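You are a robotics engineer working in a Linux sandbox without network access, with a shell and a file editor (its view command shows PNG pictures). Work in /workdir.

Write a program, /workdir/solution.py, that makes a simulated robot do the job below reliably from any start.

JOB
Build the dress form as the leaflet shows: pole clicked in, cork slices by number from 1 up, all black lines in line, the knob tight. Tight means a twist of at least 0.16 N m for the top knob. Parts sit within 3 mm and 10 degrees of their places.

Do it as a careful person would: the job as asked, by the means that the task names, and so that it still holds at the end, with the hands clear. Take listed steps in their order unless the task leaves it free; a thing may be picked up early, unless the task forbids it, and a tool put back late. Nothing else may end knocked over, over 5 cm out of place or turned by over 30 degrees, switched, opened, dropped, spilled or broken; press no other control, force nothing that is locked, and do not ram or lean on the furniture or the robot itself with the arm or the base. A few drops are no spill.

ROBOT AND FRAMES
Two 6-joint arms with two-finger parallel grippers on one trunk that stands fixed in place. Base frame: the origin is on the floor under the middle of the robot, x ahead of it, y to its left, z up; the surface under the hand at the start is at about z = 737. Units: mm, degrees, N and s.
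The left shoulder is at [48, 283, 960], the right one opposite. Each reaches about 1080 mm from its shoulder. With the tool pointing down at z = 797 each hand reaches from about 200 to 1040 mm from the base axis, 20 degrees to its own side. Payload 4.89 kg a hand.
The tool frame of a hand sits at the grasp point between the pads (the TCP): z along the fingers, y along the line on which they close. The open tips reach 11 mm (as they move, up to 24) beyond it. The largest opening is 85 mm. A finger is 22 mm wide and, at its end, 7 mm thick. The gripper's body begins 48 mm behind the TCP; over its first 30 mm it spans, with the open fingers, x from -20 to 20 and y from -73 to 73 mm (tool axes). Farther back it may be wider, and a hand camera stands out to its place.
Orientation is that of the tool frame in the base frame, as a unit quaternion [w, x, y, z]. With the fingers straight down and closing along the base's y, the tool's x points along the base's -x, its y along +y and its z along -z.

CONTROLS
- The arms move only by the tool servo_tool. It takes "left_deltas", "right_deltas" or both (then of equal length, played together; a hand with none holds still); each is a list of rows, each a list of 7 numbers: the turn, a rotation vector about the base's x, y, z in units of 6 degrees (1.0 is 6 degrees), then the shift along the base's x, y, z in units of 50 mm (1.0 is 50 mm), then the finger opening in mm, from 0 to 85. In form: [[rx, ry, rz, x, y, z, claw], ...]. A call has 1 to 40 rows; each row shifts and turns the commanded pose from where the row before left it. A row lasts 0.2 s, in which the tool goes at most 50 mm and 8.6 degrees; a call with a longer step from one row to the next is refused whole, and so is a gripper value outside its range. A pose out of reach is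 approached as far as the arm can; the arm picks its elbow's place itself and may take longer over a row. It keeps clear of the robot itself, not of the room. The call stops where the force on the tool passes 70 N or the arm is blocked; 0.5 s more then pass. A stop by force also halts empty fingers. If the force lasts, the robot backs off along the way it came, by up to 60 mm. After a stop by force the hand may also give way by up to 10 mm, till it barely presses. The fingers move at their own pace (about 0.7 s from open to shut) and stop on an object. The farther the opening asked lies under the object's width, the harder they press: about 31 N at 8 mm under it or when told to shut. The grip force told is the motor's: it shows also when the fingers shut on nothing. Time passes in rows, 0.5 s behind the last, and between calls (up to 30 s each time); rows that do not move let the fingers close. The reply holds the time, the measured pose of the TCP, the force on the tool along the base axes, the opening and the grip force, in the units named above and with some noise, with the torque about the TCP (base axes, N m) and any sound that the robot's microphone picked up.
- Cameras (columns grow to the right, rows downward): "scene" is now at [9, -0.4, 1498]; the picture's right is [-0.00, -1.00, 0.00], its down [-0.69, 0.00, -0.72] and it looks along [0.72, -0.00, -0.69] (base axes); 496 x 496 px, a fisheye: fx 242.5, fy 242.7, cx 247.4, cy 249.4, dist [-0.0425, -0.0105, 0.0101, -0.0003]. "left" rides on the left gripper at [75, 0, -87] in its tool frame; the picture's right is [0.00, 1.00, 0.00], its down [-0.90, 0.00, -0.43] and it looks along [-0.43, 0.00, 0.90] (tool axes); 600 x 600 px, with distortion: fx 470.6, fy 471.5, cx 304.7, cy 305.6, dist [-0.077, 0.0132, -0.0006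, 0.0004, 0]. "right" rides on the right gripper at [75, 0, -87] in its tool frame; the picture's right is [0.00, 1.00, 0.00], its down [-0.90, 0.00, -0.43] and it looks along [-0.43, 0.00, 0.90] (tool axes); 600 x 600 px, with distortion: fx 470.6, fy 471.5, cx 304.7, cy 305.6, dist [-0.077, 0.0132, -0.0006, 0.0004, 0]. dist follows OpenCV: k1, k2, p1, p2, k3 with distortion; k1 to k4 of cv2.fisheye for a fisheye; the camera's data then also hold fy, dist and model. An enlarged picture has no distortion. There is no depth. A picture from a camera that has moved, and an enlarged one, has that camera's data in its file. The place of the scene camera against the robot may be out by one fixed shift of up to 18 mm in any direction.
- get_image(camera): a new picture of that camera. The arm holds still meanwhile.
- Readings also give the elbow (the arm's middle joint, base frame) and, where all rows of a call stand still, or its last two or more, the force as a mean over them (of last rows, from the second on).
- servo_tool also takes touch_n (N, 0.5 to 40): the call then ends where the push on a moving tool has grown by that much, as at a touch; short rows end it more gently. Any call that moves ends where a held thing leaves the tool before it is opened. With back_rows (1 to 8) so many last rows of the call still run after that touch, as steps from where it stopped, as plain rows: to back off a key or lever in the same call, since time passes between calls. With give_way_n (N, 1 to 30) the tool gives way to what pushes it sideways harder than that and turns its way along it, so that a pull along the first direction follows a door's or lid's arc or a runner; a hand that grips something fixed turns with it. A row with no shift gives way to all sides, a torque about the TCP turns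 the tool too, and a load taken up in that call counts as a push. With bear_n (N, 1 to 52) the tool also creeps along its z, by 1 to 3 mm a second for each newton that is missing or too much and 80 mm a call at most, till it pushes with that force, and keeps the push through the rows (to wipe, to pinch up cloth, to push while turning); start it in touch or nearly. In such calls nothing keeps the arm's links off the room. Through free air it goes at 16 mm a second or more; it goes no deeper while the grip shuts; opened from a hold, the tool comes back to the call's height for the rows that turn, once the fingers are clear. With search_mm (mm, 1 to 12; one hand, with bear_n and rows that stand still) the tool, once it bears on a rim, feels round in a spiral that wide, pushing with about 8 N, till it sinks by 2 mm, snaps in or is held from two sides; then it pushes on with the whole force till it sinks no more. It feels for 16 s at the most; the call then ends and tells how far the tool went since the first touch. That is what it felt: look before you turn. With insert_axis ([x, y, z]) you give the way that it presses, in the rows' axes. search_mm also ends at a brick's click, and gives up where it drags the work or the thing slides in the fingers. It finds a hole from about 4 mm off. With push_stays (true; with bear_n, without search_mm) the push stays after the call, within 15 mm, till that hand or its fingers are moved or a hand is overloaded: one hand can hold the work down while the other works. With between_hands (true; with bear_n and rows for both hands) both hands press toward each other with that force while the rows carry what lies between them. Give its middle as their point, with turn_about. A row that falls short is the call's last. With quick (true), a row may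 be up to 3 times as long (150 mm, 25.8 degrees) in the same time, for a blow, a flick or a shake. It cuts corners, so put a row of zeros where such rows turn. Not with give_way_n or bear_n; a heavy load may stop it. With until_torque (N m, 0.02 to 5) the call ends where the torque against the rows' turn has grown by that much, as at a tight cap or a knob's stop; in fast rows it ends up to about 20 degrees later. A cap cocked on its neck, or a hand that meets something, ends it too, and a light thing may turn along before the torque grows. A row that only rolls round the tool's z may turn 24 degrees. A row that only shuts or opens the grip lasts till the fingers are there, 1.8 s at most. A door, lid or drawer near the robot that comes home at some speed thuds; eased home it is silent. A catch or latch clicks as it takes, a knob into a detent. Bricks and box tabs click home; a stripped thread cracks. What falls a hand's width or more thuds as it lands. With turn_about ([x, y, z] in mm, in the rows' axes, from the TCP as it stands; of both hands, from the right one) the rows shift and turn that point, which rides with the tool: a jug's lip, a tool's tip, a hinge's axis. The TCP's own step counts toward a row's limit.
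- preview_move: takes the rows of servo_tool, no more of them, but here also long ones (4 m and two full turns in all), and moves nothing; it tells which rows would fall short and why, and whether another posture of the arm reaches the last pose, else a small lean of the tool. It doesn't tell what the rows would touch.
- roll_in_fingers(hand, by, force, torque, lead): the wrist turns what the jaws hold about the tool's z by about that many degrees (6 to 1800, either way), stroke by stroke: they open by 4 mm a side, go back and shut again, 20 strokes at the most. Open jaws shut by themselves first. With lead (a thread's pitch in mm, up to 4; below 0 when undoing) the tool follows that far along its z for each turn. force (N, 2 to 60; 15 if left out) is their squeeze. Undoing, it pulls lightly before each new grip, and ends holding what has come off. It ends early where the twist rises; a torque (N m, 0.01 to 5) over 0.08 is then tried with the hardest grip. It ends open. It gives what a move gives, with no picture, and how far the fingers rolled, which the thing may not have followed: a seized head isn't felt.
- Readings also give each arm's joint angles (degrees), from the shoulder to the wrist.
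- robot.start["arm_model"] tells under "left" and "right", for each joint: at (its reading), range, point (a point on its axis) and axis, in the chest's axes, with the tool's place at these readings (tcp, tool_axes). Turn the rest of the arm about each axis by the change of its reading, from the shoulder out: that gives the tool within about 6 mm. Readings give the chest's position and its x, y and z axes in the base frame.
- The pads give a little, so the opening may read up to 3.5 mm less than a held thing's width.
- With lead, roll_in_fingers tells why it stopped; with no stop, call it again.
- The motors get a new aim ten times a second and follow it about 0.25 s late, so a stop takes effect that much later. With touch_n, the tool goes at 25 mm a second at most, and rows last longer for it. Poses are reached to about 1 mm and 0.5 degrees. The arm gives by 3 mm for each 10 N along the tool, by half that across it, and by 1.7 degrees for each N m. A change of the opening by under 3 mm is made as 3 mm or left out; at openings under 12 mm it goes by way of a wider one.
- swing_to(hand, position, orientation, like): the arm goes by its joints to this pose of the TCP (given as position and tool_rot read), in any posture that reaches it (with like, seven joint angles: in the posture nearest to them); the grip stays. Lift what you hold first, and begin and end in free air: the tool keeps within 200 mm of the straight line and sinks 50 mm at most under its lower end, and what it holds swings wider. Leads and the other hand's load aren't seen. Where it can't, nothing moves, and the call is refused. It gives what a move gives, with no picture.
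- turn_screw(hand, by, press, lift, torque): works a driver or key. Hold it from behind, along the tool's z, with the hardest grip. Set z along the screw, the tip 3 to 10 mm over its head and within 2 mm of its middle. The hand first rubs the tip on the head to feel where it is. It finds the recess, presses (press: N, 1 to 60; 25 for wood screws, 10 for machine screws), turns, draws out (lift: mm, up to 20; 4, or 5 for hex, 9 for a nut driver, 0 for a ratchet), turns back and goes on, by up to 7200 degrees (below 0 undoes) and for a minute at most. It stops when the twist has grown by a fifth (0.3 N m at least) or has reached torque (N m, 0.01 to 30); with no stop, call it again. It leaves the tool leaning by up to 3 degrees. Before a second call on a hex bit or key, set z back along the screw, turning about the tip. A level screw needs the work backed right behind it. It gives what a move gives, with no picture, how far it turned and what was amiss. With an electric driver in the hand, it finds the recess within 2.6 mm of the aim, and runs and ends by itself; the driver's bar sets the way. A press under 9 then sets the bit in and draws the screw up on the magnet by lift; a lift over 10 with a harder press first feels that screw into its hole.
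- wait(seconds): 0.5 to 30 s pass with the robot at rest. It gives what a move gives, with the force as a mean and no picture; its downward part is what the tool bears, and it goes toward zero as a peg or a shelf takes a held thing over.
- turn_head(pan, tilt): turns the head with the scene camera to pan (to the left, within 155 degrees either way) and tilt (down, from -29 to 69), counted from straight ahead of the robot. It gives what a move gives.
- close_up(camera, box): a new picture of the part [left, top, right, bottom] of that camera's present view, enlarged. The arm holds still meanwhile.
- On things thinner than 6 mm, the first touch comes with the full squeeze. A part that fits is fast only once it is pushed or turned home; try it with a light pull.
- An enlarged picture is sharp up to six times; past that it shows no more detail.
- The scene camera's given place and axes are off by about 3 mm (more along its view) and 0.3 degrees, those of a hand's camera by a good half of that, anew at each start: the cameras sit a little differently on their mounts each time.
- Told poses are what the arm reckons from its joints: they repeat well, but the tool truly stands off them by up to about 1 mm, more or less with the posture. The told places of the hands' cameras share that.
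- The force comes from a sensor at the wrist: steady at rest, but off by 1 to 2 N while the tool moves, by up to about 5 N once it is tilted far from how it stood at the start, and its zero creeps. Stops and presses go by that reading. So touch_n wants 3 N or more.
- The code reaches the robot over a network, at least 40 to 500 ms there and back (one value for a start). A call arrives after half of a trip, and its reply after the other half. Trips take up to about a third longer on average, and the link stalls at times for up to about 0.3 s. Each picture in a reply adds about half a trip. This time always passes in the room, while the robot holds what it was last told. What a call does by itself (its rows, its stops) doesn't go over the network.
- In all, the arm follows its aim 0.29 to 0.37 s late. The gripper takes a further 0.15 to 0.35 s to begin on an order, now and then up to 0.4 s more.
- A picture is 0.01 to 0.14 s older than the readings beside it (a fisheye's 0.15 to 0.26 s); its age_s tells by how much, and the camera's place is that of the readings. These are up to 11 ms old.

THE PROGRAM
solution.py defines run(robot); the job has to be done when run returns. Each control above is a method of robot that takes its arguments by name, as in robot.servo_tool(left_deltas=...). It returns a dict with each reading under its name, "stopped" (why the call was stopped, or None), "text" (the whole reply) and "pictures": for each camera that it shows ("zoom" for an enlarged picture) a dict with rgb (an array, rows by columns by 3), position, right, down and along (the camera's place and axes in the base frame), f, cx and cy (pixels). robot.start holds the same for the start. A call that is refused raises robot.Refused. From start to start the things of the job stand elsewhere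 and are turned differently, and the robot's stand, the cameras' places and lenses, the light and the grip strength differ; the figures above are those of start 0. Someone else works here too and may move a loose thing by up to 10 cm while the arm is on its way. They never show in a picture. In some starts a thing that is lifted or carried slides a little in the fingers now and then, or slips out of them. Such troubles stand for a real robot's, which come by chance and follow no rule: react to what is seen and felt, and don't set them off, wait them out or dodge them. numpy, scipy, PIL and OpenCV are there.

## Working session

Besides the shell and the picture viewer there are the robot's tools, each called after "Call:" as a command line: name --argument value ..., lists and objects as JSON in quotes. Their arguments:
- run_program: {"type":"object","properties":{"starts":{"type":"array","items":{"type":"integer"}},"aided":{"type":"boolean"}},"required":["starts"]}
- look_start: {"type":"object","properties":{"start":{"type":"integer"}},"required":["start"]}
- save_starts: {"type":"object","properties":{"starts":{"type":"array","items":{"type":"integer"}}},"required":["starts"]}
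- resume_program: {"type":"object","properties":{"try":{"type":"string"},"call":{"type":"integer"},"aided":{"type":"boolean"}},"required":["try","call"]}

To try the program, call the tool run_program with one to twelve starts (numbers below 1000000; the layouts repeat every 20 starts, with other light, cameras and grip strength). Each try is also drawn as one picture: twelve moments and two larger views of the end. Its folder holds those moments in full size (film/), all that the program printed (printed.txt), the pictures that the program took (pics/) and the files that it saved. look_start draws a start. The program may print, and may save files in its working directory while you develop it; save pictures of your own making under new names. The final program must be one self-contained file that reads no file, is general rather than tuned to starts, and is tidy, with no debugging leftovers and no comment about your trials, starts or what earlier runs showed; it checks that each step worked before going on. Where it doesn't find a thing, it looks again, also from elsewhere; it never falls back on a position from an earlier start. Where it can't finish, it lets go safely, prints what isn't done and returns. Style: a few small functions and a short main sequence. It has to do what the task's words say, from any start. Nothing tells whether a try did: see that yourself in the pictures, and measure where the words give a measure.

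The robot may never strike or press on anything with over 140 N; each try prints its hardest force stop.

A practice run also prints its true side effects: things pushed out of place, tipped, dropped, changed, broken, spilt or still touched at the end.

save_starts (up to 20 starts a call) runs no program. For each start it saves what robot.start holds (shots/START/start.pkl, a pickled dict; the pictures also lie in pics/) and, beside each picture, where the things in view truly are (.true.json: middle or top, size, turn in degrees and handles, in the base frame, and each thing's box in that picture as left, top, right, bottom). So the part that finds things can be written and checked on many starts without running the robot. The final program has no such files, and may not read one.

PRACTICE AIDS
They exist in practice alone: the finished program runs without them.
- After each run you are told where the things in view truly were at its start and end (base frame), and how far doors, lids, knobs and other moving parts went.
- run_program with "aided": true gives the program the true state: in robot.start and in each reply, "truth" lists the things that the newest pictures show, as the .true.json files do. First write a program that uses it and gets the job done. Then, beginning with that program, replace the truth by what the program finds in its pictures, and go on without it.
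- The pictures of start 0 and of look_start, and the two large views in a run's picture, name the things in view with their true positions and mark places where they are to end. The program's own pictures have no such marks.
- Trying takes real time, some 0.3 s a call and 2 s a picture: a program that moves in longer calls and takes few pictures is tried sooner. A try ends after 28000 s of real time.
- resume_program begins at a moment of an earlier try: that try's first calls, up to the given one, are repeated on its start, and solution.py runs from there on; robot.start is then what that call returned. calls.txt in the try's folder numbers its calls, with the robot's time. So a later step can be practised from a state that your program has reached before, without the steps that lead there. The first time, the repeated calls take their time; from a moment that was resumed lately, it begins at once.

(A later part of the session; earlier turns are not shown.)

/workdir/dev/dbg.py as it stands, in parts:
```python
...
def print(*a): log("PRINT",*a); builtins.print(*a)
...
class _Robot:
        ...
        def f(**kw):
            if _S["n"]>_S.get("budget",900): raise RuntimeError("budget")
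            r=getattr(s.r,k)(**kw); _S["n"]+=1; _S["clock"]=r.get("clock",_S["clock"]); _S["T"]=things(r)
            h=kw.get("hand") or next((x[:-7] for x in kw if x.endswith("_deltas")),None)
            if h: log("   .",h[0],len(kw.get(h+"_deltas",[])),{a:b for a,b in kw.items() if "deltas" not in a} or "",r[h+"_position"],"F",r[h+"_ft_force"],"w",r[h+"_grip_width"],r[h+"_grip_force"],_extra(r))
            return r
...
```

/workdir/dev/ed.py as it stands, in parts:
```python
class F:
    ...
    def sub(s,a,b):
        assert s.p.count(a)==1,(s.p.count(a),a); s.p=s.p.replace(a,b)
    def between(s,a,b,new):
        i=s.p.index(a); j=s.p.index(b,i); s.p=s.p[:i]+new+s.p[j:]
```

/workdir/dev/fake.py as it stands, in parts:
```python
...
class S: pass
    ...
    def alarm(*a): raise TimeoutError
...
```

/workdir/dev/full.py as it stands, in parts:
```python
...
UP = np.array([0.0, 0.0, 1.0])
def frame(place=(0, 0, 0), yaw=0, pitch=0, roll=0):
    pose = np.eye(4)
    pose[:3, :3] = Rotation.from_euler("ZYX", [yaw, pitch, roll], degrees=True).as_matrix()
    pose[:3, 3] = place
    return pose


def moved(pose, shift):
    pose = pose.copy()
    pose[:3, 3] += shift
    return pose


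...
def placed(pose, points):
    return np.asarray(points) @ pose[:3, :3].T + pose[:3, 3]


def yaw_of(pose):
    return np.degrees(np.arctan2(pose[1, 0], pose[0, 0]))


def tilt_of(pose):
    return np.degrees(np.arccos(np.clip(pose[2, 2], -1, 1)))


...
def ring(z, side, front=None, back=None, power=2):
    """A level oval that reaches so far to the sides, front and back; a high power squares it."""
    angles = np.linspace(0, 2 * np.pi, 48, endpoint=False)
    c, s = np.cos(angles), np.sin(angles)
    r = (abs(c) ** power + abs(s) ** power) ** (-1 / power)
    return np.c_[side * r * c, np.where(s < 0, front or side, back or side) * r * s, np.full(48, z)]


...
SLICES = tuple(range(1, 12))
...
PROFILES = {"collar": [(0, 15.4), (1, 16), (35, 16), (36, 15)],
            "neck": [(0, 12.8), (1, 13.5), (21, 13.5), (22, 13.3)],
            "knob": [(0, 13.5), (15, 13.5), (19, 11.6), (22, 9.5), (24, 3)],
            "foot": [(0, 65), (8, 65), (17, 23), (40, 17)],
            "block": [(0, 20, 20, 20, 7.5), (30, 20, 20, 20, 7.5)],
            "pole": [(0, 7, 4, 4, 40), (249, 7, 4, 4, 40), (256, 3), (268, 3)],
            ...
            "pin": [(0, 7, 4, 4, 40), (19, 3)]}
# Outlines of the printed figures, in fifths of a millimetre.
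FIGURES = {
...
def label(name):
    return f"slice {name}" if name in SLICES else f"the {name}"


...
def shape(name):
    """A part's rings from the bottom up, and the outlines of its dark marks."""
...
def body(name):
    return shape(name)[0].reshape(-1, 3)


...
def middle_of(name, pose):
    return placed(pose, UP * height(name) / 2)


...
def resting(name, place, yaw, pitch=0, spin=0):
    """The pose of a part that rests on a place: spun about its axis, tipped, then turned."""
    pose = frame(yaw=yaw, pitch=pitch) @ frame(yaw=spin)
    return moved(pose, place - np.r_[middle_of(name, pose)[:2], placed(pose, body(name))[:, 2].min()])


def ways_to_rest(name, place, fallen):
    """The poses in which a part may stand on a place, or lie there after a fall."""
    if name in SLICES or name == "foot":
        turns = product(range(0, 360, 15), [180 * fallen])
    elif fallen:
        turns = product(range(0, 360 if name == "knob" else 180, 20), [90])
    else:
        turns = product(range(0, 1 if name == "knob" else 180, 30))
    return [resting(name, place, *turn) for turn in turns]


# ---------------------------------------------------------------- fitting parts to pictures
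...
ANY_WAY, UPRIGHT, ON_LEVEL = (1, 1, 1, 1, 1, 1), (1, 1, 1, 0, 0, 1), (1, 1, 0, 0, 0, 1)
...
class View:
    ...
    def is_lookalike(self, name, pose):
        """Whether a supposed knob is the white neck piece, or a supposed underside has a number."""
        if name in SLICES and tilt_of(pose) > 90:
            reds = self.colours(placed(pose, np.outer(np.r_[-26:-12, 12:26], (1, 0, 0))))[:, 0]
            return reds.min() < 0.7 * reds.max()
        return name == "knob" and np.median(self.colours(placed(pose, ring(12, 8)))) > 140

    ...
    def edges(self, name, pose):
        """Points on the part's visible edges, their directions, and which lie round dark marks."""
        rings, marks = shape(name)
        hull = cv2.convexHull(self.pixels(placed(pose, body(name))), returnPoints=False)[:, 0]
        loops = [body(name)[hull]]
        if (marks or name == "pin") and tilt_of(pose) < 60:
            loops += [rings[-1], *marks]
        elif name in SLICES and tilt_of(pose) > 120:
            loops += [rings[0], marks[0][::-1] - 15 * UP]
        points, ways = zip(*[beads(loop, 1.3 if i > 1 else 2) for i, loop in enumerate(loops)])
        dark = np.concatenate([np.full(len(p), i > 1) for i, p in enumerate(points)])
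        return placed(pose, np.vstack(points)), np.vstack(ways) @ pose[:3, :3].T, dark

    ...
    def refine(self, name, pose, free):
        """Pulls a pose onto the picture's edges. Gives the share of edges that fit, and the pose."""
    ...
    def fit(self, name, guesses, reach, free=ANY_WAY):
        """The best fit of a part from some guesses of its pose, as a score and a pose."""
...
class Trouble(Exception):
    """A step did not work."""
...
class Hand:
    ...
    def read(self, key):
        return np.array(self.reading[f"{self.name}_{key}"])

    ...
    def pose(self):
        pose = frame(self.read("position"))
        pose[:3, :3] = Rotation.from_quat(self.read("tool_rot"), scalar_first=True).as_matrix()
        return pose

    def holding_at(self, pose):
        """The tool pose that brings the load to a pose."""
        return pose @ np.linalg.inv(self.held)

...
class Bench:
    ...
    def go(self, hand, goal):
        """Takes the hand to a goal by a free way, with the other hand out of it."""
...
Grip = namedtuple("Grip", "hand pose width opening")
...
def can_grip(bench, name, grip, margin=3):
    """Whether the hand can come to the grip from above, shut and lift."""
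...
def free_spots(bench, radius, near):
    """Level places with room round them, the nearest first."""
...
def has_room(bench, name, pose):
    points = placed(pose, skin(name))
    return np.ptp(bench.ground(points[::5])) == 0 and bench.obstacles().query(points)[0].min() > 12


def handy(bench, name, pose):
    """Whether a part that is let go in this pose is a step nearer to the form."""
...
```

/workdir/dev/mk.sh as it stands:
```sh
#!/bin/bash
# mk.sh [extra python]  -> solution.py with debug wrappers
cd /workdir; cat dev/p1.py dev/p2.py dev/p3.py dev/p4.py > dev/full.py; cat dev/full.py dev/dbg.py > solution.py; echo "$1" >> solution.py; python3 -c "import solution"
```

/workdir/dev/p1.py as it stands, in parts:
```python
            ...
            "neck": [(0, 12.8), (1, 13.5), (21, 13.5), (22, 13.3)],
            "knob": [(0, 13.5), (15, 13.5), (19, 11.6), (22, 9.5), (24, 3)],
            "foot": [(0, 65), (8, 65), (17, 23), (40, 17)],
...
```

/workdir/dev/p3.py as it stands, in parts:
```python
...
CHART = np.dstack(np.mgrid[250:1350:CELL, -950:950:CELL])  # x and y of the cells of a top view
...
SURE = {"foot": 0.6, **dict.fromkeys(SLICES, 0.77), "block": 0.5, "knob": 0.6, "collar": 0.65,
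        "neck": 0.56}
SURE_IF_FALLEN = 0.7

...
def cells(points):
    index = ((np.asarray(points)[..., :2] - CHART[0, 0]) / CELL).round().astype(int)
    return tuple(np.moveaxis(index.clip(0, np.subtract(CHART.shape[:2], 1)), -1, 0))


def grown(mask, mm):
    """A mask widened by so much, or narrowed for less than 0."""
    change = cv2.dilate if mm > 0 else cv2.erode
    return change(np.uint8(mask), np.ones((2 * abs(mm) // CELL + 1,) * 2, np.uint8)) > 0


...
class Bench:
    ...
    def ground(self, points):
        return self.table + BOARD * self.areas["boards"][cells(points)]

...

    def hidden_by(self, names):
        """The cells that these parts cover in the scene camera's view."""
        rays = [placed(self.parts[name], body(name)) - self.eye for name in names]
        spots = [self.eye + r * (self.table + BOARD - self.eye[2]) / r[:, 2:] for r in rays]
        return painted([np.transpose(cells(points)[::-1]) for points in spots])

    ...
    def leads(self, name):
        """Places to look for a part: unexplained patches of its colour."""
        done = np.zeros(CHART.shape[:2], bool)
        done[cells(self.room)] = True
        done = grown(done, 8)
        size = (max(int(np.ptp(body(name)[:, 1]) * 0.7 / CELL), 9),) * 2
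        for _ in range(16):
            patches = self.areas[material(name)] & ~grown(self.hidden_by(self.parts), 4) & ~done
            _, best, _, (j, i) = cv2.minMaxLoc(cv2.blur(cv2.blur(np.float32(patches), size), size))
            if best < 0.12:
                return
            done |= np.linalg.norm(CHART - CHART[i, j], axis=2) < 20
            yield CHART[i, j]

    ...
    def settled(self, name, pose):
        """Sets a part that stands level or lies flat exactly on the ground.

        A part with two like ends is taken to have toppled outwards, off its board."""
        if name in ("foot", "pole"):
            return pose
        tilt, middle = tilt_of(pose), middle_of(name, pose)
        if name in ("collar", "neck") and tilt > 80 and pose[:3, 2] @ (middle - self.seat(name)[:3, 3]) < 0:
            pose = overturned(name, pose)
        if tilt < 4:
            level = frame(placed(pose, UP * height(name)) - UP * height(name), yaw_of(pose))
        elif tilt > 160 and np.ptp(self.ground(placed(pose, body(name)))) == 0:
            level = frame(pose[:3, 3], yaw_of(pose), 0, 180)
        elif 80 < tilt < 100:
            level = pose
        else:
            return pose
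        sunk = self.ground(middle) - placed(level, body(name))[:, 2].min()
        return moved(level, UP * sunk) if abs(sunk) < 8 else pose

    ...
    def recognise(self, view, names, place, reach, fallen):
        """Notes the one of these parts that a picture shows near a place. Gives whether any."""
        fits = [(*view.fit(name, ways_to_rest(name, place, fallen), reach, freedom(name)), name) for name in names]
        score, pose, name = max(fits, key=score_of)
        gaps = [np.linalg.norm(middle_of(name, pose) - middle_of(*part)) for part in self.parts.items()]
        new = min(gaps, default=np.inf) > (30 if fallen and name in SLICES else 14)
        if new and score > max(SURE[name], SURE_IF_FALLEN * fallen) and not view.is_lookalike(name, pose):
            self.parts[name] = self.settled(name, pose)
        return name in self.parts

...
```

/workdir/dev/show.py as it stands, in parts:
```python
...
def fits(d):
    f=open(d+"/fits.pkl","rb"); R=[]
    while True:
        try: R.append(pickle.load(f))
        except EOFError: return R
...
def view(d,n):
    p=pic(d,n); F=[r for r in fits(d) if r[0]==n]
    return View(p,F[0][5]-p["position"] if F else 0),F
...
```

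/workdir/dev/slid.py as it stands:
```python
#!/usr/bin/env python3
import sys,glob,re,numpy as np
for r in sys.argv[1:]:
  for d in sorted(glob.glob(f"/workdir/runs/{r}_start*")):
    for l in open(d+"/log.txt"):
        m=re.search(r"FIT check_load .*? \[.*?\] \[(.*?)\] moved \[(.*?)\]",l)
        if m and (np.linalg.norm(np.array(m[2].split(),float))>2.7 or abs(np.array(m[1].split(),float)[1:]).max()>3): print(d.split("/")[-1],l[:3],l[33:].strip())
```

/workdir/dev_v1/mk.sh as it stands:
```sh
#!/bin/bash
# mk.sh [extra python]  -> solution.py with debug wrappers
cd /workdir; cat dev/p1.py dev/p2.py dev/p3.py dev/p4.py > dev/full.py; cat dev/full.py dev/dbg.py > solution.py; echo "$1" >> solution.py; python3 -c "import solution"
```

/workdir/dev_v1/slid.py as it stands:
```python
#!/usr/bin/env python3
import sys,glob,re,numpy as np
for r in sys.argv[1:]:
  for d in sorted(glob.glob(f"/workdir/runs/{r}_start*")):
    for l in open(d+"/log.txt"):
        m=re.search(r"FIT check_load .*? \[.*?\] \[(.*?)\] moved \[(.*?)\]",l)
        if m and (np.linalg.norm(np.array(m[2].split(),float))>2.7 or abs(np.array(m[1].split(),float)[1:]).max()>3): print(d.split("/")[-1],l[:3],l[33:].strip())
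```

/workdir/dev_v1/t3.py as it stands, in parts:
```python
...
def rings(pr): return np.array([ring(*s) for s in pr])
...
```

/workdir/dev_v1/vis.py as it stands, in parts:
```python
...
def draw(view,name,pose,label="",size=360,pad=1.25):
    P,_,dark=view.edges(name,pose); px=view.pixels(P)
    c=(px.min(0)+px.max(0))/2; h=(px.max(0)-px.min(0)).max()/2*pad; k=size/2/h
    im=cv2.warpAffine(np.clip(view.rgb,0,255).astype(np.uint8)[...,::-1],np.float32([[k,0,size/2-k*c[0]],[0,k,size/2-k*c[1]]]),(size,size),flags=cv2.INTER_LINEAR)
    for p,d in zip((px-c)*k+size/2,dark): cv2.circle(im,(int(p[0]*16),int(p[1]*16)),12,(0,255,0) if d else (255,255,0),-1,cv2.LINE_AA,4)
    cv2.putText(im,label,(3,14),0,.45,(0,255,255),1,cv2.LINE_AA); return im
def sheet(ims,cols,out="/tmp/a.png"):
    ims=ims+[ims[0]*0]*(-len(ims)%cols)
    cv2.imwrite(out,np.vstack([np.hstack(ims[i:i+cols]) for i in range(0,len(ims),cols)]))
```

```bash
cd /workdir; python3 dev/show.py 018_23:483,493 018_31:430,436; for s in 27 29; do echo == $s; awk '/FORCED DROP 4/{f=1} /MOUNT 5/{f=0} /FORCED DROP neck/{f=1} f' runs/018_start$s/log.txt | grep -v "   \. " | grep -v "LOWER\|lower\|SURVEY\|!!" | awk '!($4=="FIT" && $7<0.45)' | cut -c1-170 | head -40; done
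```

```text
== 27
357   830   764 FORCED DROP 4
358   836   768 PRINT Trouble with slice 4: it slipped out of the fingers.
364   847   777 SEARCH 4
366   852   780   FIT search 4 0.92 [641.8   4.1 738.5] [133.3  -6.8  -6.5] moved [-0.2 -1.9  5. ] err [-1.9  0.3  0.3] yaw 0.3 tilt 9.4/9
369   861   786   FIT pin_for pin 0.87 [ 800.1  -68.4 1000.6] [-99.2   0.    0. ] moved [ 1.5 -1.2  0. ] err [ -0.9  -0.4 125.1] yaw 179.8 tilt 0.0/0
369   861   786 TAKE 4 right [635.4   5.4 764.5] [ -54.3  -46.8 -170.6] w50/68
371   872   795   FIT take 4 0.87 [642.2   4.6 739.1] [133.4  -6.6  -6.7] moved [0.4 0.4 0.6] err [-1.5  0.7  0.9] yaw 0.4 tilt 9.4/9
375   880   800 THREAD right:4
377   889   811   FIT check_load 4 0.85 [ 800.6  -68.1 1034.8] [-100.4   -0.4    1.3] moved [ 0.7 -0.   0. ] err [-0.8 -1.1  0.8] yaw -0.4 tilt 1.4/2
385   908   828   FIT check_seated 4 0.67 [800.5 -68.7 857.8] [-99.1   0.    0. ] moved [ 1.9 -1.6  0.5] err [-0.7 -0.9  0.8] yaw -0.1 tilt 0.0/0
510  1192  1086 FORCED DROP neck
511  1195  1089 PRINT Trouble with the neck: it slipped out of the fingers.
517  1202  1095 SEARCH neck
519  1207  1098   FIT search neck 0.80 [792.3  68.4 745.3] [147.3   0.    0. ] moved [-21.7  -1.6   1.7] err [-1.7  0.4  2.3] yaw -179.7 tilt 0.0/180
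521  1213  1103   FIT pin_for pin 0.98 [ 800.4  -66.8 1000.6] [-99.5   0.    0. ] moved [1.8 0.4 0. ] err [ -0.6   1.2 125.1] yaw 179.5 tilt 0.0/0
521  1213  1103 TAKE neck left [783.3  74.2 770.8] [-32.7 -54.  180. ] w27/45
523  1217  1106   FIT take neck 0.88 [792.6  68.7 743.5] [147.1   0.    0. ] moved [ 0.3  0.3 -0. ] err [-1.4  0.7  0.5] yaw -179.9 tilt 0.0/180
527  1226  1112 THREAD left:neck
529  1230  1117   FIT check_load neck 0.70 [ 801.   -67.9 1032.1] [81.4 -3.1  0.4] moved [ 0.8 -0.5 -2.9] err [-0.   0.5 -2.9] yaw -179.6 tilt 3.1/180
537  1243  1137   FIT check_seated neck 0.86 [800.1 -66.2 984.7] [-98.9   0.    0. ] moved [1.5 1.  0.1] err [0.1 0.8 0.7] yaw 0.1 tilt 0.0/180
537  1243  1137 MOUNT knob
537  1243  1137 TAKE knob right [ 688.2 -450.3  771.9] [180.   0. 180.] w27/45
540  1252  1143   FIT take knob 0.86 [ 689.  -449.9  742.8] [0.1 0.  0. ] moved [ 0.8  0.4 -0.8] err [ 0.   0.1 -0.2] yaw 94.1 tilt 0.0/0
544  1260  1149 SCREW_ON right:knob
544  1260  1149 FORCED DROP knob
545  1263  1151 PRINT Trouble with the knob: it slipped out of the fingers.
549  1266  1156 SEARCH knob
551  1271  1159   FIT search knob 0.80 [ 724.7 -294.4  742.1] [0.6 0.  0. ] moved [-5.3 -0.4 -1.5] err [-1.3 -0.4 -0.9] yaw 110.6 tilt 0.0/0
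551  1271  1159 TAKE knob right [ 724.7 -294.4  771.9] [180.   0. 180.] w27/45
553  1274  1161   FIT take knob 0.84 [ 725.7 -293.9  742.6] [0.7 0.  0. ] moved [ 1.   0.5 -1. ] err [-0.3  0.1 -0.4] yaw 110.7 tilt 0.0/0
557  1282  1167 SCREW_ON right:knob
559  1285  1171   FIT check_load knob 0.75 [ 792.8 -107.5 1028.3] [-9.1 -0.1  0. ] moved [ 1.  -0.7  0. ] err [ 0.8  0.5 -0.7] yaw 109.9 tilt 0.1/0
560  1285  1172   FIT screw_on neck 0.76 [799.4 -67.3 985.5] [-99.1   0.    0. ] moved [ 0.8 -0.1  1. ] err [-0.6 -0.3  1.5] yaw -0.1 tilt 0.0/180
571  1464  1626 END
== 29
225   509   498 FORCED DROP 4
226   512   501 PRINT Trouble with slice 4: it slipped out of the fingers.
232   518   507 SEARCH 4
234   522   511   FIT search 4 1.00 [537.8 125.9 769.4] [-131.2    9.9  173.7] moved [-4.2  1.9  4.1] err [ 1.4  0.1 -1.4] yaw -0.2 tilt 168.3/168
234   522   511 SHIFT 4
234   522   511 TAKE 4 left [539.6 127.3 781.9] [-128.5  -15.   173.6] w50/68
236   527   514   FIT take 4 1.00 [536.9 126.3 771. ] [-131.5   10.7  174.2] moved [-1.   0.3  1.6] err [0.6 0.5 0.3] yaw -0.5 tilt 167.9/168
240   535   520 SET_DOWN left:4 [0. 0. 0.]
249   551   536 SEARCH 4
251   555   539   FIT search 4 0.93 [562.9 202.2 772.5] [ 89.1   1.1 178.6] moved [-11.1  -1.8  -2.8] err [ 0.9  0.  -2.5] yaw -0.9 tilt 178.2/180
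251   555   539 SHIFT 4
251   555   539 TAKE 4 left [563.9 210.5 784.6] [-90.9 -54.  180. ] w50/68
253   561   543   FIT take 4 0.99 [562.1 202.3 775. ] [  89.8   -0.1 -179.8] moved [-0.8  0.1 -0.3] err [-0.1  0.4 -0. ] yaw -0.2 tilt 179.7/180
257   569   549 SET_DOWN left:4 [0. 0. 0.]
266   585   563 SEARCH 4
268   588   566   FIT search 4 0.96 [562.6 238.1 760.4] [-90.5  -0.1  -0.1] moved [-7.4 -1.9  1.2] err [0.5 0.1 1.4] yaw -0.5 tilt 0.2/0
270   594   569   FIT pin_for pin 0.84 [ 670.5   45.6 1016.2] [-96.2   0.    0. ] moved [0.8 0.5 0. ] err [  0.5   0.6 124.7] yaw 179.8 tilt 0.0/0
270   594   569 TAKE 4 left [563.5 246.4 784.6] [-90.5 -54.  180. ] w50/68
272   598   572   FIT take 4 0.94 [562.7 238.5 759.8] [-90.4   0.2   0. ] moved [0.  0.4 0.5] err [0.5 0.5 0.8] yaw -0.4 tilt 0.2/0
276   606   578 THREAD left:4
278   609   582   FIT check_load 4 0.86 [ 671.5   45.3 1051. ] [-95.5  -0.2  -0.4] moved [ 0.7 -0.6  0.1] err [0.5 0.2 1. ] yaw -0.5 tilt 0.4/0
286   626   601   FIT check_seated 4 0.68 [670.4  46.1 873.8] [-95.9   0.    0. ] moved [0.7 1.  0.9] err [0.2 1.  0.8] yaw 0.1 tilt 0.0/0
445   963   902 FORCED DROP neck
446   966   906 PRINT Trouble with the neck: it slipped out of the fingers.
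452   979   916 SEARCH neck
454   983   918   FIT search neck 0.77 [698.  400.  761.4] [81.9  0.   0. ] moved [-26.  -12.    2.1] err [-0.   0.   2.4] yaw 179.9 tilt 0.0/0
456   988   921   FIT pin_for pin 0.87 [ 670.5   45.7 1016.2] [-95.7   0.    0. ] moved [0.8 0.6 0. ] err [  0.5   0.7 124.7] yaw -179.7 tilt 0.0/0
456   988   921 TAKE neck left [699.5 410.7 786.4] [ -98.1  -54.  -180. ] w27/45
458   992   924   FIT take neck 0.80 [698.5 400.9 760.2] [81.9  0.   0. ] moved [0.5 0.9 1. ] err [0.5 0.9 1.2] yaw 179.9 tilt 0.0/0
462   999   929 THREAD left:neck
464  1002   932   FIT check_load neck 0.70 [ 671.4   45.1 1049.8] [84.5 -1.3 -0. ] moved [ 0.4  0.  -1.2] err [ 0.3  0.9 -0.2] yaw -179.5 tilt 1.3/0
472  1014   946   FIT check_seated neck 0.85 [ 670.3   46.3 1001.5] [-96.1   0.    0. ] moved [0.6 1.2 1.2] err [0.3 1.3 1.5] yaw -0.1 tilt 0.0/0
472  1014   946 MOUNT knob
472  1014   946 TAKE knob right [ 555.  -335.1  787.6] [180.   0. 180.] w27/45
475  1023   952   FIT take knob 0.82 [ 556.7 -335.   758.6] [0.6 0.  0. ] moved [ 1.6  0.  -0.7] err [ 0.7 -0.  -0.4] yaw 96.6 tilt 0.0/0
479  1030   957 SCREW_ON right:knob
479  1030   957 FORCED DROP knob
480  1033   960 PRINT Trouble with the knob: it slipped out of the fingers.
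484  1036   964 SEARCH knob
486  1040   966   FIT search knob 0.83 [ 528.8 -209.7  758.8] [0.3 0.  0. ] moved [-9.2  4.3 -0.4] err [ 0.8  0.3 -0.2] yaw 116.3 tilt 0.0/0
```

View /tmp/a.png

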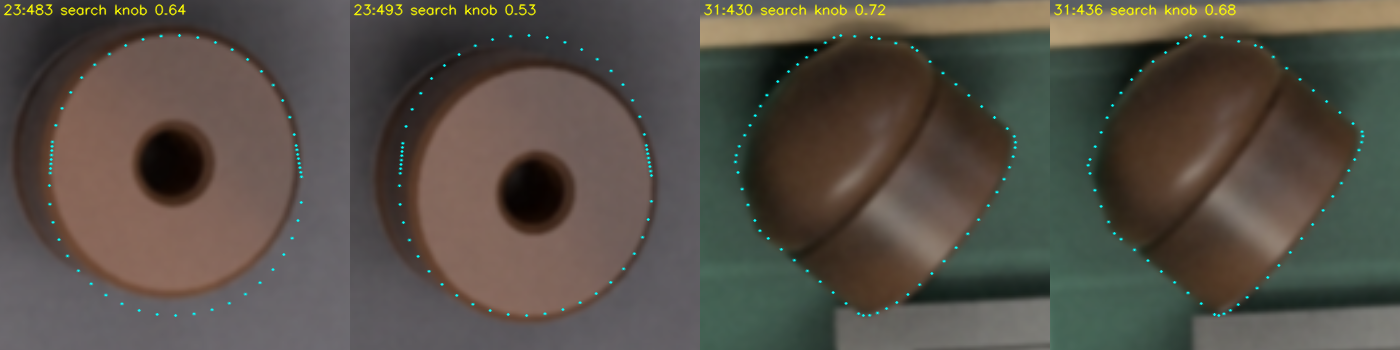

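```bash
cd /workdir/dev; cat > /tmp/s.py <<'EOF'
import sys; sys.path[:0]=["/workdir/dev"]
from show import *
import glob
for d in ["/workdir/runs/018_start23","/workdir/runs/018_start31"]:
    R=[r for r in fits(d) if r[2]=="knob" and r[1]=="search" and r[0]>420]
    print(d, len(R))
    for lying in (0,1):
        print(lying,[(r[0],round(float(r[3]),2),middle_of("knob",r[4])[:2].round().astype(int).tolist()) for r in sorted(R,key=lambda r:-r[3]) if (tilt_of(r[4])>45)==lying][:20])
EOF
python3 /tmp/s.py; python3 slid.py 2>&1 | head -3; grep -h -B0 "left the tool" ../runs/01[0-8]*/log.txt | grep -v PRINT | cut -c1-150 | head -30
```

```text
/workdir/runs/018_start23 315
0 [(483, 0.64, [707, -313]), (657, 0.63, [935, 442]), (856, 0.6, [932, 440]), (576, 0.54, [695, -264]), (775, 0.53, [696, -264]), (663, 0.53, [696, -263]), (493, 0.53, [695, -263]), (524, 0.48, [696, -263]), (891, 0.48, [699, -261]), (729, 0.48, [695, -263]), (862, 0.47, [696, -263]), (695, 0.46, [697, -263]), (882, 0.45, [697, -261]), (681, 0.44, [697, -261]), (570, 0.39, [783, -131]), (851, 0.37, [857, -445]), (505, 0.33, [600, -479]), (793, 0.33, [865, -92]), (687, 0.32, [600, -478]), (553, 0.3, [673, 9])]
1 [(828, 0.66, [929, 442]), (629, 0.63, [930, 442]), (775, 0.57, [696, -265]), (576, 0.54, [699, -263]), (752, 0.54, [619, 28]), (701, 0.53, [604, -481]), (553, 0.53, [619, 28]), (835, 0.52, [606, -481]), (505, 0.52, [604, -480]), (687, 0.52, [604, -480]), (583, 0.52, [626, 319]), (891, 0.51, [694, -265]), (754, 0.51, [619, 27]), (833, 0.51, [605, -478]), (636, 0.5, [606, -480]), (555, 0.49, [619, 27]), (766, 0.49, [816, -38]), (634, 0.49, [605, -478]), (729, 0.49, [694, -266]), (567, 0.48, [815, -36])]
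/workdir/runs/018_start31 356
0 [(663, 0.54, [859, -121]), (782, 0.51, [861, -123]), (776, 0.5, [855, -121]), (806, 0.49, [857, -122]), (436, 0.48, [862, -124]), (490, 0.48, [858, -122]), (450, 0.48, [861, -123]), (462, 0.48, [857, -121]), (689, 0.48, [861, -124]), (633, 0.48, [862, -124]), (430, 0.47, [862, -124]), (609, 0.46, [857, -122]), (603, 0.45, [857, -121]), (794, 0.45, [857, -122]), (621, 0.44, [861, -124]), (654, 0.44, [672, 133]), (862, 0.43, [861, -123]), (836, 0.42, [859, -122]), (516, 0.41, [862, -124]), (827, 0.4, [671, 133])]
1 [(776, 0.74, [861, -124]), (603, 0.72, [861, -124]), (430, 0.72, [861, -124]), (770, 0.71, [736, 663]), (597, 0.71, [735, 659]), (689, 0.7, [861, -124]), (609, 0.7, [861, -125]), (621, 0.69, [861, -125]), (436, 0.68, [861, -125]), (462, 0.67, [861, -124]), (794, 0.67, [860, -125]), (782, 0.67, [860, -125]), (450, 0.66, [860, -124]), (516, 0.66, [861, -125]), (633, 0.66, [861, -125]), (806, 0.65, [860, -125]), (862, 0.64, [861, -124]), (836, 0.6, [857, -121]), (490, 0.55, [856, -121]), (663, 0.54, [856, -121])]
242   526   443    . r 12  [700.6, -235.9, 916.8] F [-0.9, -0.5, 1.2] w 12.8 1.4 stopped in row 4 (right hand): the held thing left the tool; the comm
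--
495   895   761    . l 2  [630.8, 322.2, 824.9] F [-0.5, 0.0, -1.9] w 37.8 0.0 stopped in row 2 (left hand): the held thing left the tool; the command
--
 69   156   213    . r 9  [702.0, -70.5, 897.8] F [0.7, 2.5, -3.9] w 0.0 24.9 stopped in row 7 (right hand): the held thing left the tool; the command
--
335   680   711    . l 12  [861.4, 47.7, 964.2] F [-0.2, 0.1, -0.9] w 0.0 8.4 stopped in row 4 (left hand): the held thing left the tool; the commande
--
239   464   388    . r 10  [616.5, -28.8, 1006.0] F [-0.5, -0.9, 0.1] w 0.0 22.8 stopped in row 5 (right hand): the held thing left the tool; the comm
--
186   390   404    . r 2  [579.2, -255.5, 820.7] F [-0.9, -3.2, -0.8] w 42.7 0.1 stopped in row 2 (right hand): the held thing left the tool; the comm
```

```bash
cd /workdir; python3 dev/show.py 018_23:657,828 018_31:770,597
```

```text
(no output)
```

View /tmp/a.png

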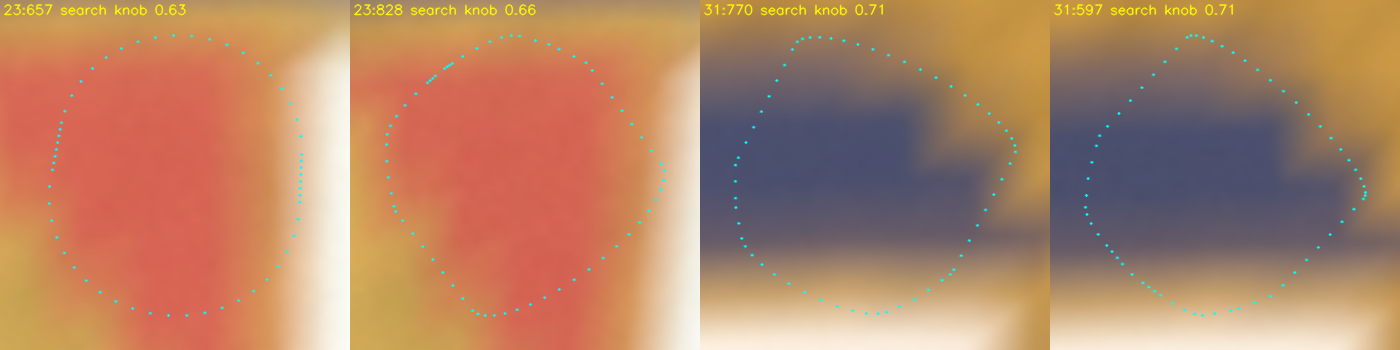

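```bash
cd /workdir/dev; cat > /tmp/e.py <<'EOF'
from ed import F
with F("p1") as f:
    f.sub('''    elif fallen:
        turns = product(range(0, 360 if name == "knob" else 180, 20), [90])
    else:
        turns = product(range(0, 1 if name == "knob" else 180, 30))
''','''    elif fallen:
        turns = product(range(0, 360 if name == "knob" else 180, 20), [90])
    elif name == "knob":
        turns = [(0, 0), *product(range(0, 360, 45), [ON_DOME])]
    else:
        turns = product(range(0, 180, 30))
''')
    f.sub('''# Outlines of the printed figures''','''ON_DOME = 163  # the tilt of the knob when it stands upside down
# Outlines of the printed figures''')
    f.sub('''        elif name in SLICES and tilt_of(pose) > 120:
            loops += [rings[0], marks[0][::-1] - 15 * UP]
''','''        elif tilt_of(pose) > 120:
            hole = marks[0] - 15 * UP if marks else ring(1, 3.2)
            loops += [rings[0], hole[::-1]]
''')
with F("p3") as f:
    f.sub('SURE_IF_FALLEN = 0.7','SURE_IF_FALLEN = {**SURE, "collar": 0.7, "neck": 0.7}')
    f.sub('''        done = np.zeros(CHART.shape[:2], bool)
        done[cells(self.room)] = True
        done = grown(done, 8)
''','''        done = self.cluttered()
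''')
    f.sub('''    def hidden_by(self''','''    def cluttered(self):
        """The cells on which things stand that do not belong to the kit."""
        mask = np.zeros(CHART.shape[:2], bool)
        mask[cells(self.room)] = True
        return grown(mask, 8)

    def hidden_by(self''')
    f.sub('''        elif tilt > 160 and np.ptp(self.ground(placed(pose, body(name)))) == 0:
            level = frame(pose[:3, 3], yaw_of(pose), 0, 180)
        elif 80 < tilt < 100:
            level = pose
''','''        elif 80 < tilt < 100 or name == "knob":
            level = pose
        elif tilt > 160 and np.ptp(self.ground(placed(pose, body(name)))) == 0:
            level = frame(pose[:3, 3], yaw_of(pose), 0, 180)
''')
    f.between('''        gaps = [np.linalg.norm(middle_of(name, pose) - middle_of''','''            self.parts[name] = self.settled(name, pose)
        return name in self.parts''','''        middle = middle_of(name, pose)
        gaps = [np.linalg.norm(middle - middle_of(*part)) for part in self.parts.items()]
        if (score > (SURE_IF_FALLEN if fallen else SURE)[name]
                and min(gaps, default=np.inf) > (30 if fallen and name in SLICES else 14)
                and not self.cluttered()[cells(middle)] and not view.is_lookalike(name, pose)):
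''')
EOF
cat ed.py; PYTHONPATH=. python3 /tmp/e.py; grep -n -A14 "def recognise" p3.py; cd ..; dev/mk.sh; cat > /tmp/s.py <<'EOF'
import sys; sys.path[:0]=["/workdir/dev"]
from show import *
import glob,warnings; warnings.simplefilter("ignore")
ims=[]
for r,n,place in [("018_start23",483,(700,-316,744)),("018_start23",493,(694,-266,744)),("018_start23",576,(694,-266,744)),("018_start23",775,(694,-266,744)),("018_start23",891,(694,-266,744)),("018_start31",430,(861,-124,745)),("018_start27",551,(725,-294,743)),("018_start29",486,(528,-210,759))]:
    v,F=view("/workdir/runs/"+r,n); sc,p=v.fit("knob",ways_to_rest("knob",np.array(place)+(8,-5,0),False),30,UPRIGHT)
    print(r,n,round(sc,2),middle_of("knob",p).round(1),round(tilt_of(p)),round(yaw_of(p)),v.is_lookalike("knob",p))
    ims.append(draw(v,"knob",p,f"{n} {sc:.2f}",300))
sheet(ims[:4],4)
EOF
python3 /tmp/s.py
```

```text
class F:
    def __init__(s,n): s.n=f"/workdir/dev/{n}.py"; s.p=open(s.n).read()
    def __enter__(s): return s
    def __exit__(s,e,*a):
        if not e: open(s.n,"w").write(s.p)
    def sub(s,a,b):
        assert s.p.count(a)==1,(s.p.count(a),a); s.p=s.p.replace(a,b)
    def between(s,a,b,new):
        i=s.p.index(a); j=s.p.index(b,i); s.p=s.p[:i]+new+s.p[j:]
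277:    def recognise(self, view, names, place, reach, fallen):
278-        """Notes the one of these parts that a picture shows near a place. Gives whether any."""
279-        fits = [(*view.fit(name, ways_to_rest(name, place, fallen), reach, freedom(name)), name) for name in names]
280-        score, pose, name = max(fits, key=score_of)
281-        middle = middle_of(name, pose)
282-        gaps = [np.linalg.norm(middle - middle_of(*part)) for part in self.parts.items()]
283-        if (score > (SURE_IF_FALLEN if fallen else SURE)[name]
284-                and min(gaps, default=np.inf) > (30 if fallen and name in SLICES else 14)
285-                and not self.cluttered()[cells(middle)] and not view.is_lookalike(name, pose)):
286-            self.parts[name] = self.settled(name, pose)
287-        return name in self.parts
288-
289-    def trace_pole(self, place):
290-        """Notes the pole if it lies near a place. Views from either side give its height and slope."""
291-        view = self.glance(place, 300)
018_start23 483 0.62 [ 705.9 -313.   746.8] 0 0 False
018_start23 493 0.53 [ 694.7 -263.1  754.3] 0 0 False
018_start23 576 0.54 [ 694.8 -264.1  754.6] 0 -1 False
018_start23 775 0.54 [ 698.  -264.8  746.5] 0 1 False
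018_start23 891 0.53 [ 696.  -265.6  745.3] 163 125 False
018_start31 430 0.46 [ 861.8 -123.7  756.2] 0 0 False
018_start27 551 0.81 [ 724.8 -294.4  754. ] 0 1 False
018_start29 486 0.83 [ 528.8 -209.7  770.8] 0 0 False
```

View /tmp/a.png

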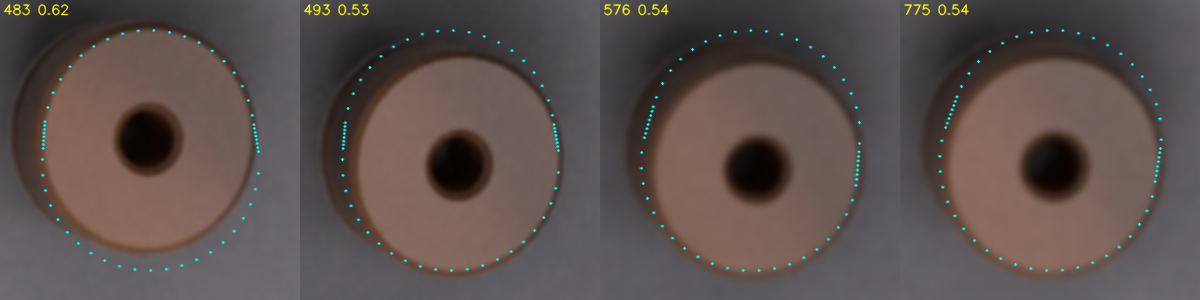

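```bash
cd /workdir; sed -i 's/else ring(1, 3.2)/else ring(0, 4.1)/; s/"knob": \[(0, 13.5), (15, 13.5)/"knob": [(0, 12.7), (1, 13.5), (15, 13.5)/' dev/p1.py; dev/mk.sh; cat > /tmp/s.py <<'EOF'
import sys; sys.path[:0]=["/workdir/dev"]
from show import *
import glob,warnings; warnings.simplefilter("ignore")
ims=[]
for r,n,place in [("018_start23",483,(700,-316,734)),("018_start23",493,(694,-266,744)),("018_start23",576,(694,-266,744)),("018_start23",775,(694,-266,744)),("018_start23",891,(694,-266,744)),("018_start31",430,(861,-124,745)),("018_start27",551,(725,-294,743)),("018_start29",486,(528,-210,759))]:
    v,F=view("/workdir/runs/"+r,n); W=ways_to_rest("knob",np.array(place)+(8,-5,10*(n==483)),False)
    s0,_=v.fit("knob",W[:1],30,UPRIGHT); sc,p=v.fit("knob",W[1:],30,UPRIGHT); s2,_=v.fit("knob",ways_to_rest("knob",np.array(place),True),30,UPRIGHT)
    print(r,n,"up",round(s0,2),"lying",round(s2,2),"dome",round(sc,2),middle_of("knob",p).round(1),round(tilt_of(p)),round(yaw_of(p)),v.is_lookalike("knob",p))
    ims.append(draw(v,"knob",p,f"{n} {sc:.2f}",300))
sheet(ims[:4],4)
EOF
python3 /tmp/s.py
```

```text
018_start23 483 up 0.61 lying 0.53 dome 0.79 [ 700.5 -316.1  757. ] 163 131 False
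018_start23 493 up 0.5 lying 0.5 dome 0.68 [ 692.4 -265.7  757.1] 163 93 False
018_start23 576 up 0.52 lying 0.52 dome 0.72 [ 692.4 -266.1  755.5] 163 92 False
018_start23 775 up 0.56 lying 0.54 dome 0.73 [ 692.5 -266.   756. ] 163 92 False
018_start23 891 up 0.49 lying 0.48 dome 0.68 [ 692.4 -265.7  756.3] 163 93 False
018_start31 430 up 0.48 lying 0.75 dome 0.36 [ 858.4 -124.6  762.4] 163 179 False
018_start27 551 up 0.76 lying 0.59 dome 0.46 [ 727.2 -294.5  747.4] 163 -180 False
018_start29 486 up 0.78 lying 0.62 dome 0.43 [ 527.3 -209.6  763.1] 163 0 False
```

View /tmp/a.png

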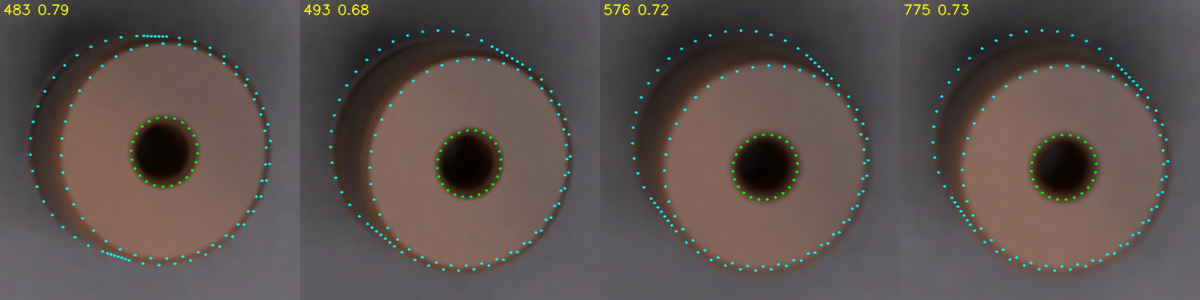

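```bash
cd /workdir; cat > /tmp/s.py <<'EOF'
import sys; sys.path[:0]=["/workdir/dev"]
import full
from show import *
import glob,warnings; warnings.simplefilter("ignore")
S={}
for d in sorted(glob.glob("/workdir/runs/01[2-8]_start*")):
    try: R=fits(d)
    except Exception: continue
    seen=set()
    for r in R:
        if r[2]=="knob" and r[3]>0.6 and tilt_of(r[4])<20 and r[1] not in seen and (r[1]!="search" or r[0]<120):
            seen.add(r[1])
            try: v,F=view(d,r[0])
            except Exception: continue
            if v.is_lookalike("knob",r[4]): continue
            row=[]
            for prof in ([(0,13.5)],[(0,13.1),(1,13.5)],[(0,12.7),(1,13.5)]):
                full.PROFILES["knob"]=prof+[(15, 13.5), (19, 11.6), (22, 9.5), (24, 3)]; full.shape.cache_clear()
                row.append(v.refine("knob",r[4],UPRIGHT if r[1]!="check_load" else ON_LEVEL)[0])
            S.setdefault(r[1],[]).append(row)
for k,a in S.items(): a=np.array(a); print(k,len(a),"min",a.min(0).round(2),"p10",np.percentile(a,10,axis=0).round(2),"mean",a.mean(0).round(2))
EOF
python3 /tmp/s.py
```

```text
g 12 min [0.77 0.73 0.73] p10 [0.78 0.77 0.77] mean [0.81 0.79 0.79]
take 13 min [0.82 0.81 0.81] p10 [0.83 0.82 0.82] mean [0.85 0.85 0.85]
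check_load 11 min [0.74 0.67 0.66] p10 [0.76 0.75 0.73] mean [0.79 0.77 0.76]
check_seated 4 min [0.74 0.71 0.71] p10 [0.75 0.72 0.72] mean [0.77 0.75 0.75]
search 25 min [0.75 0.73 0.73] p10 [0.77 0.74 0.74] mean [0.8  0.78 0.78]
```

```bash
cd /workdir/dev; cat > /tmp/e.py <<'EOF'
from ed import F
with F("p4") as f:
    f.sub('''    elif tilt_of(pose) > 45:
        tilts = (45,''','''    elif tilt_of(pose) > 120:
        bearings, tilts = range(0, 360, 20), (135, 180)
    elif tilt_of(pose) > 45:
        tilts = (45,''')
    f.sub('product((0, 70, -70, 180) if name in SLICES else (0, 90, -90), [0])','product((0, 70, -70, 180) if name in SLICES else (0, 90, -90, 180), [0])')
with F("fake") as f:
    f.sub("(180,) if n in SLICES else (90,)\n","(180,) if n in SLICES else (163,) if n=='knob' and S.rng.random()<.5 else (90,)\n")
    f.sub("S.p*(1+3*(h.load=='pole'))","S.p*(1+3*(h.load=='pole')) and h.load in S.only")
    f.sub("class S: pass","class S: only=eval(os.environ.get('ONLY','SEATS'))")
    f.sub("S.p=.12;","S.p=.12 if len(S.only)>5 else .7;")
EOF
PYTHONPATH=. python3 /tmp/e.py; cd ..; dev/mk.sh; cat > /tmp/s.py <<'EOF'
import sys; sys.argv=["x","96","0","no room"]; sys.path[:0]=["/workdir/dev"]
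import io,contextlib
with contextlib.redirect_stdout(io.StringIO()): from f1 import *
signal.alarm(0)
b=S.b; h=b.hands[0]; print(h.load)
for radius in (76,60,46):
    sp=free_spots(b,radius,h.pose[:3,3]); n=0
    for spot,yaw in product(sp,(-90,-130,-50,90,130,50,180,0)):
        for pitch in (70,-70):
            pose=resting(1,spot,yaw,pitch); g=Grip(h,h.holding_at(moved(pose,UP*3)),57,71)
            n+=has_room(b,1,pose) and can_grip(b,1,g,6)
    print(radius,len(sp),n,np.array(sp)[:8].tolist())
print(CHART[b.areas["table"]].min(0),CHART[b.areas["table"]].max(0))
EOF
python3 /tmp/s.py
```

```text
1
76 13 0 [[634.0, -518.0, 736.4073288590596], [658.0, -518.0, 736.4073288590596], [682.0, -518.0, 736.4073288590596], [706.0, -518.0, 736.4073288590596], [730.0, -518.0, 736.4073288590596], [754.0, -518.0, 736.4073288590596], [778.0, -518.0, 736.4073288590596], [802.0, -518.0, 736.4073288590596]]
60 35 23 [[658.0, -134.0, 746.4073288590596], [658.0, -158.0, 746.4073288590596], [682.0, -158.0, 746.4073288590596], [586.0, -206.0, 746.4073288590596], [706.0, 370.0, 746.4073288590596], [706.0, 514.0, 736.4073288590596], [730.0, 514.0, 736.4073288590596], [706.0, 538.0, 736.4073288590596]]
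46 75 81 [[658.0, -134.0, 746.4073288590596], [682.0, -134.0, 746.4073288590596], [634.0, -158.0, 746.4073288590596], [658.0, -158.0, 746.4073288590596], [706.0, -134.0, 746.4073288590596], [610.0, -182.0, 746.4073288590596], [682.0, -158.0, 746.4073288590596], [634.0, -182.0, 746.4073288590596]]
[ 444 -734] [1344  706]
```

```bash
cd /workdir/dev; cat > /tmp/e.py <<'EOF'
from ed import F
with F("p4") as f:
    f.between('def set_down(bench, hand, away=0):','    bench.go(hand, hand.holding_at(moved(pose, 40 * UP)))','''def place_for_load(bench, hand, near):
    """A pose on a free spot: as near to upright as the grip allows, but flat for the pole.

    A slice that lay face down is stood on its end, leaning so that it tips face up."""
    name, width = hand.load, float(hand.read("grip_width"))
    if name == "pole":
        turns = product([90], range(0, 360, 90))
    else:
        turns = product((0, 70, -70, 180) if name in SLICES else (0, 90, -90, 180), [0])
    pitch, spin = min(turns, key=lambda turn: tilt_of(hand.holding_at(resting(name, 0, 0, *turn))) < 115)
    radius, spare = int(body(name)[:, 0].max()), 30 * (abs(pitch) == 70 or name == "pole")
    for choosy, room in (True, radius + spare), (False, radius + spare), (False, radius):
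        for spot, yaw in product(free_spots(bench, room, near), (-90, -130, -50, 90, 130, 50, 180, 0)):
            pose = resting(name, spot, yaw, pitch, spin)
            release = hand.holding_at(moved(pose, UP * (11 if name == "pole" else 3)))
            if (has_room(bench, name, pose)
                    and can_grip(bench, name, Grip(hand, release, width, width + 14), 6)
                    and (not choosy or handy(bench, name, pose))):
                return pose
    raise Trouble(f"no room to set {label(name)} down")


def set_down(bench, hand, away=0):
    pose = place_for_load(bench, hand, hand.pose[:3, 3] + away)
''')
EOF
PYTHONPATH=. python3 /tmp/e.py; cd ..; dev/mk.sh; python3 dev/f1.py 96 0 | head -1; ONLY="['knob']" timeout 500 python3 dev/fake.py "range(20,40)" v
```

```text
(True, '96 ok 45s rows 2505 takes 24 slip pole (90, 0); slip pole (90, 90); slip 1 (180,); moved 11')
20 ok 21s rows 1575 takes 16 moved neck
21 FAIL 91s rows 1677 takes 17 moved 4; slip knob (163,); Trouble with the knob: no room to set the knob down.; Stopped because the knob could not be mounted.
22 ok 14s rows 2289 takes 24 moved 10; slip knob (90,)
23 ok 19s rows 1910 takes 19 moved collar; slip knob (90,); slip knob (0,)
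24 ok 16s rows 1741 takes 18 moved 5
25 ok 28s rows 2103 takes 20 moved 7; slip knob (90,); push knob; slip knob (0,)
26 ok 20s rows 1742 takes 17 moved neck
27 ok 28s rows 2011 takes 20 moved collar; slip knob (0,); slip knob (90,)
28 FAIL 42s rows 5538 takes 69 moved 9; slip knob (0,); slip knob (163,); Trouble with the knob: the knob could not be gripped.; Stopped because the knob could not be mounted.
29 ok 19s rows 2053 takes 21 push 2; moved knob; slip knob (90,); slip knob (0,)
30 ok 46s rows 2042 takes 17 moved 1
31 ok 15s rows 1519 takes 16 moved 7
32 ok 35s rows 2244 takes 23 moved neck; slip knob (0,)
33 ok 27s rows 1957 takes 19 moved neck
34 FAIL 47s rows 5160 takes 65 moved collar; slip knob (90,); slip knob (163,); Trouble with the knob: the knob could not be gripped.; Stopped because the knob could not be mounted.
35 ok 42s rows 2069 takes 21 moved 1; slip knob (0,)
36 ok 33s rows 2198 takes 23 moved 5; slip knob (90,); slip knob (0,)
37 ok 42s rows 2280 takes 22 push foot; moved 2; slip knob (90,)
38 ok 23s rows 1910 takes 19 moved 3; slip knob (0,)
39 ok 42s rows 2063 takes 20 moved knob; slip knob (163,); slip knob (90,)
17 of 20
```

```bash
cd /workdir; export ONLY="['knob']"; (python3 dev/f1.py 21 6 "no room" | cut -c1-150) & (python3 dev/f1.py 28 8 "could not be" | cut -c1-150 > /tmp/b); wait; cat /tmp/b; python3 dev/f1.py 34 8 "could not be" | cut -c1-150
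```

```text
17 go right:knob [ 565. -452.  828.] [180.   0. 180.] [ 605. -149. 1069.] [170.   0. 180.]
   !! go slip
17 shift knob [ 566. -219.  779.] [-22.  17. 180.]
17 take knob right [ 558. -219.  786.] [174.  29. 173.] w27/45
17 set_down right:knob [ 559. -219.  831.] [174.  29. 173.] [0. 0. 0.]
   !! set_down no room to set the knob down
43 set_down right:knob [ 626. -229.  833.] [ 170.   45. -180.] [0. 0. 0.]
44 shift knob [ 634. -230.  782.] [ 90.  -0. 180.]
44 take knob right [ 625. -232.  787.] [-170.   45. -180.] w27/45
44 set_down right:knob [ 625. -232.  833.] [-170.   45. -180.] [0. 0. 0.]
44 shift knob [ 634. -230.  782.] [ 90.  -0. 180.]
44 take knob right [ 625. -228.  787.] [170.  45. 180.] w27/45
44 set_down right:knob [ 625. -228.  832.] [170.  45. 180.] [0. 0. 0.]
   !! mount the knob could not be mounted
48 set_down right:knob [ 649. -276.  820.] [170.  45. 180.] [0. 0. 0.]
48 shift knob [ 659. -278.  769.] [ 90.  -0. 180.]
48 take knob right [ 649. -276.  775.] [170.  45. 180.] w27/45
49 set_down right:knob [ 650. -276.  820.] [170.  45. 180.] [0. 0. 0.]
49 shift knob [ 658. -278.  769.] [ 90.  -0. 180.]
49 take knob right [ 649. -276.  775.] [170.  45. 180.] w27/45
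49 set_down right:knob [ 649. -277.  819.] [170.  45. 180.] [0. 0. 0.]
   !! mount the knob could not be mounted
```

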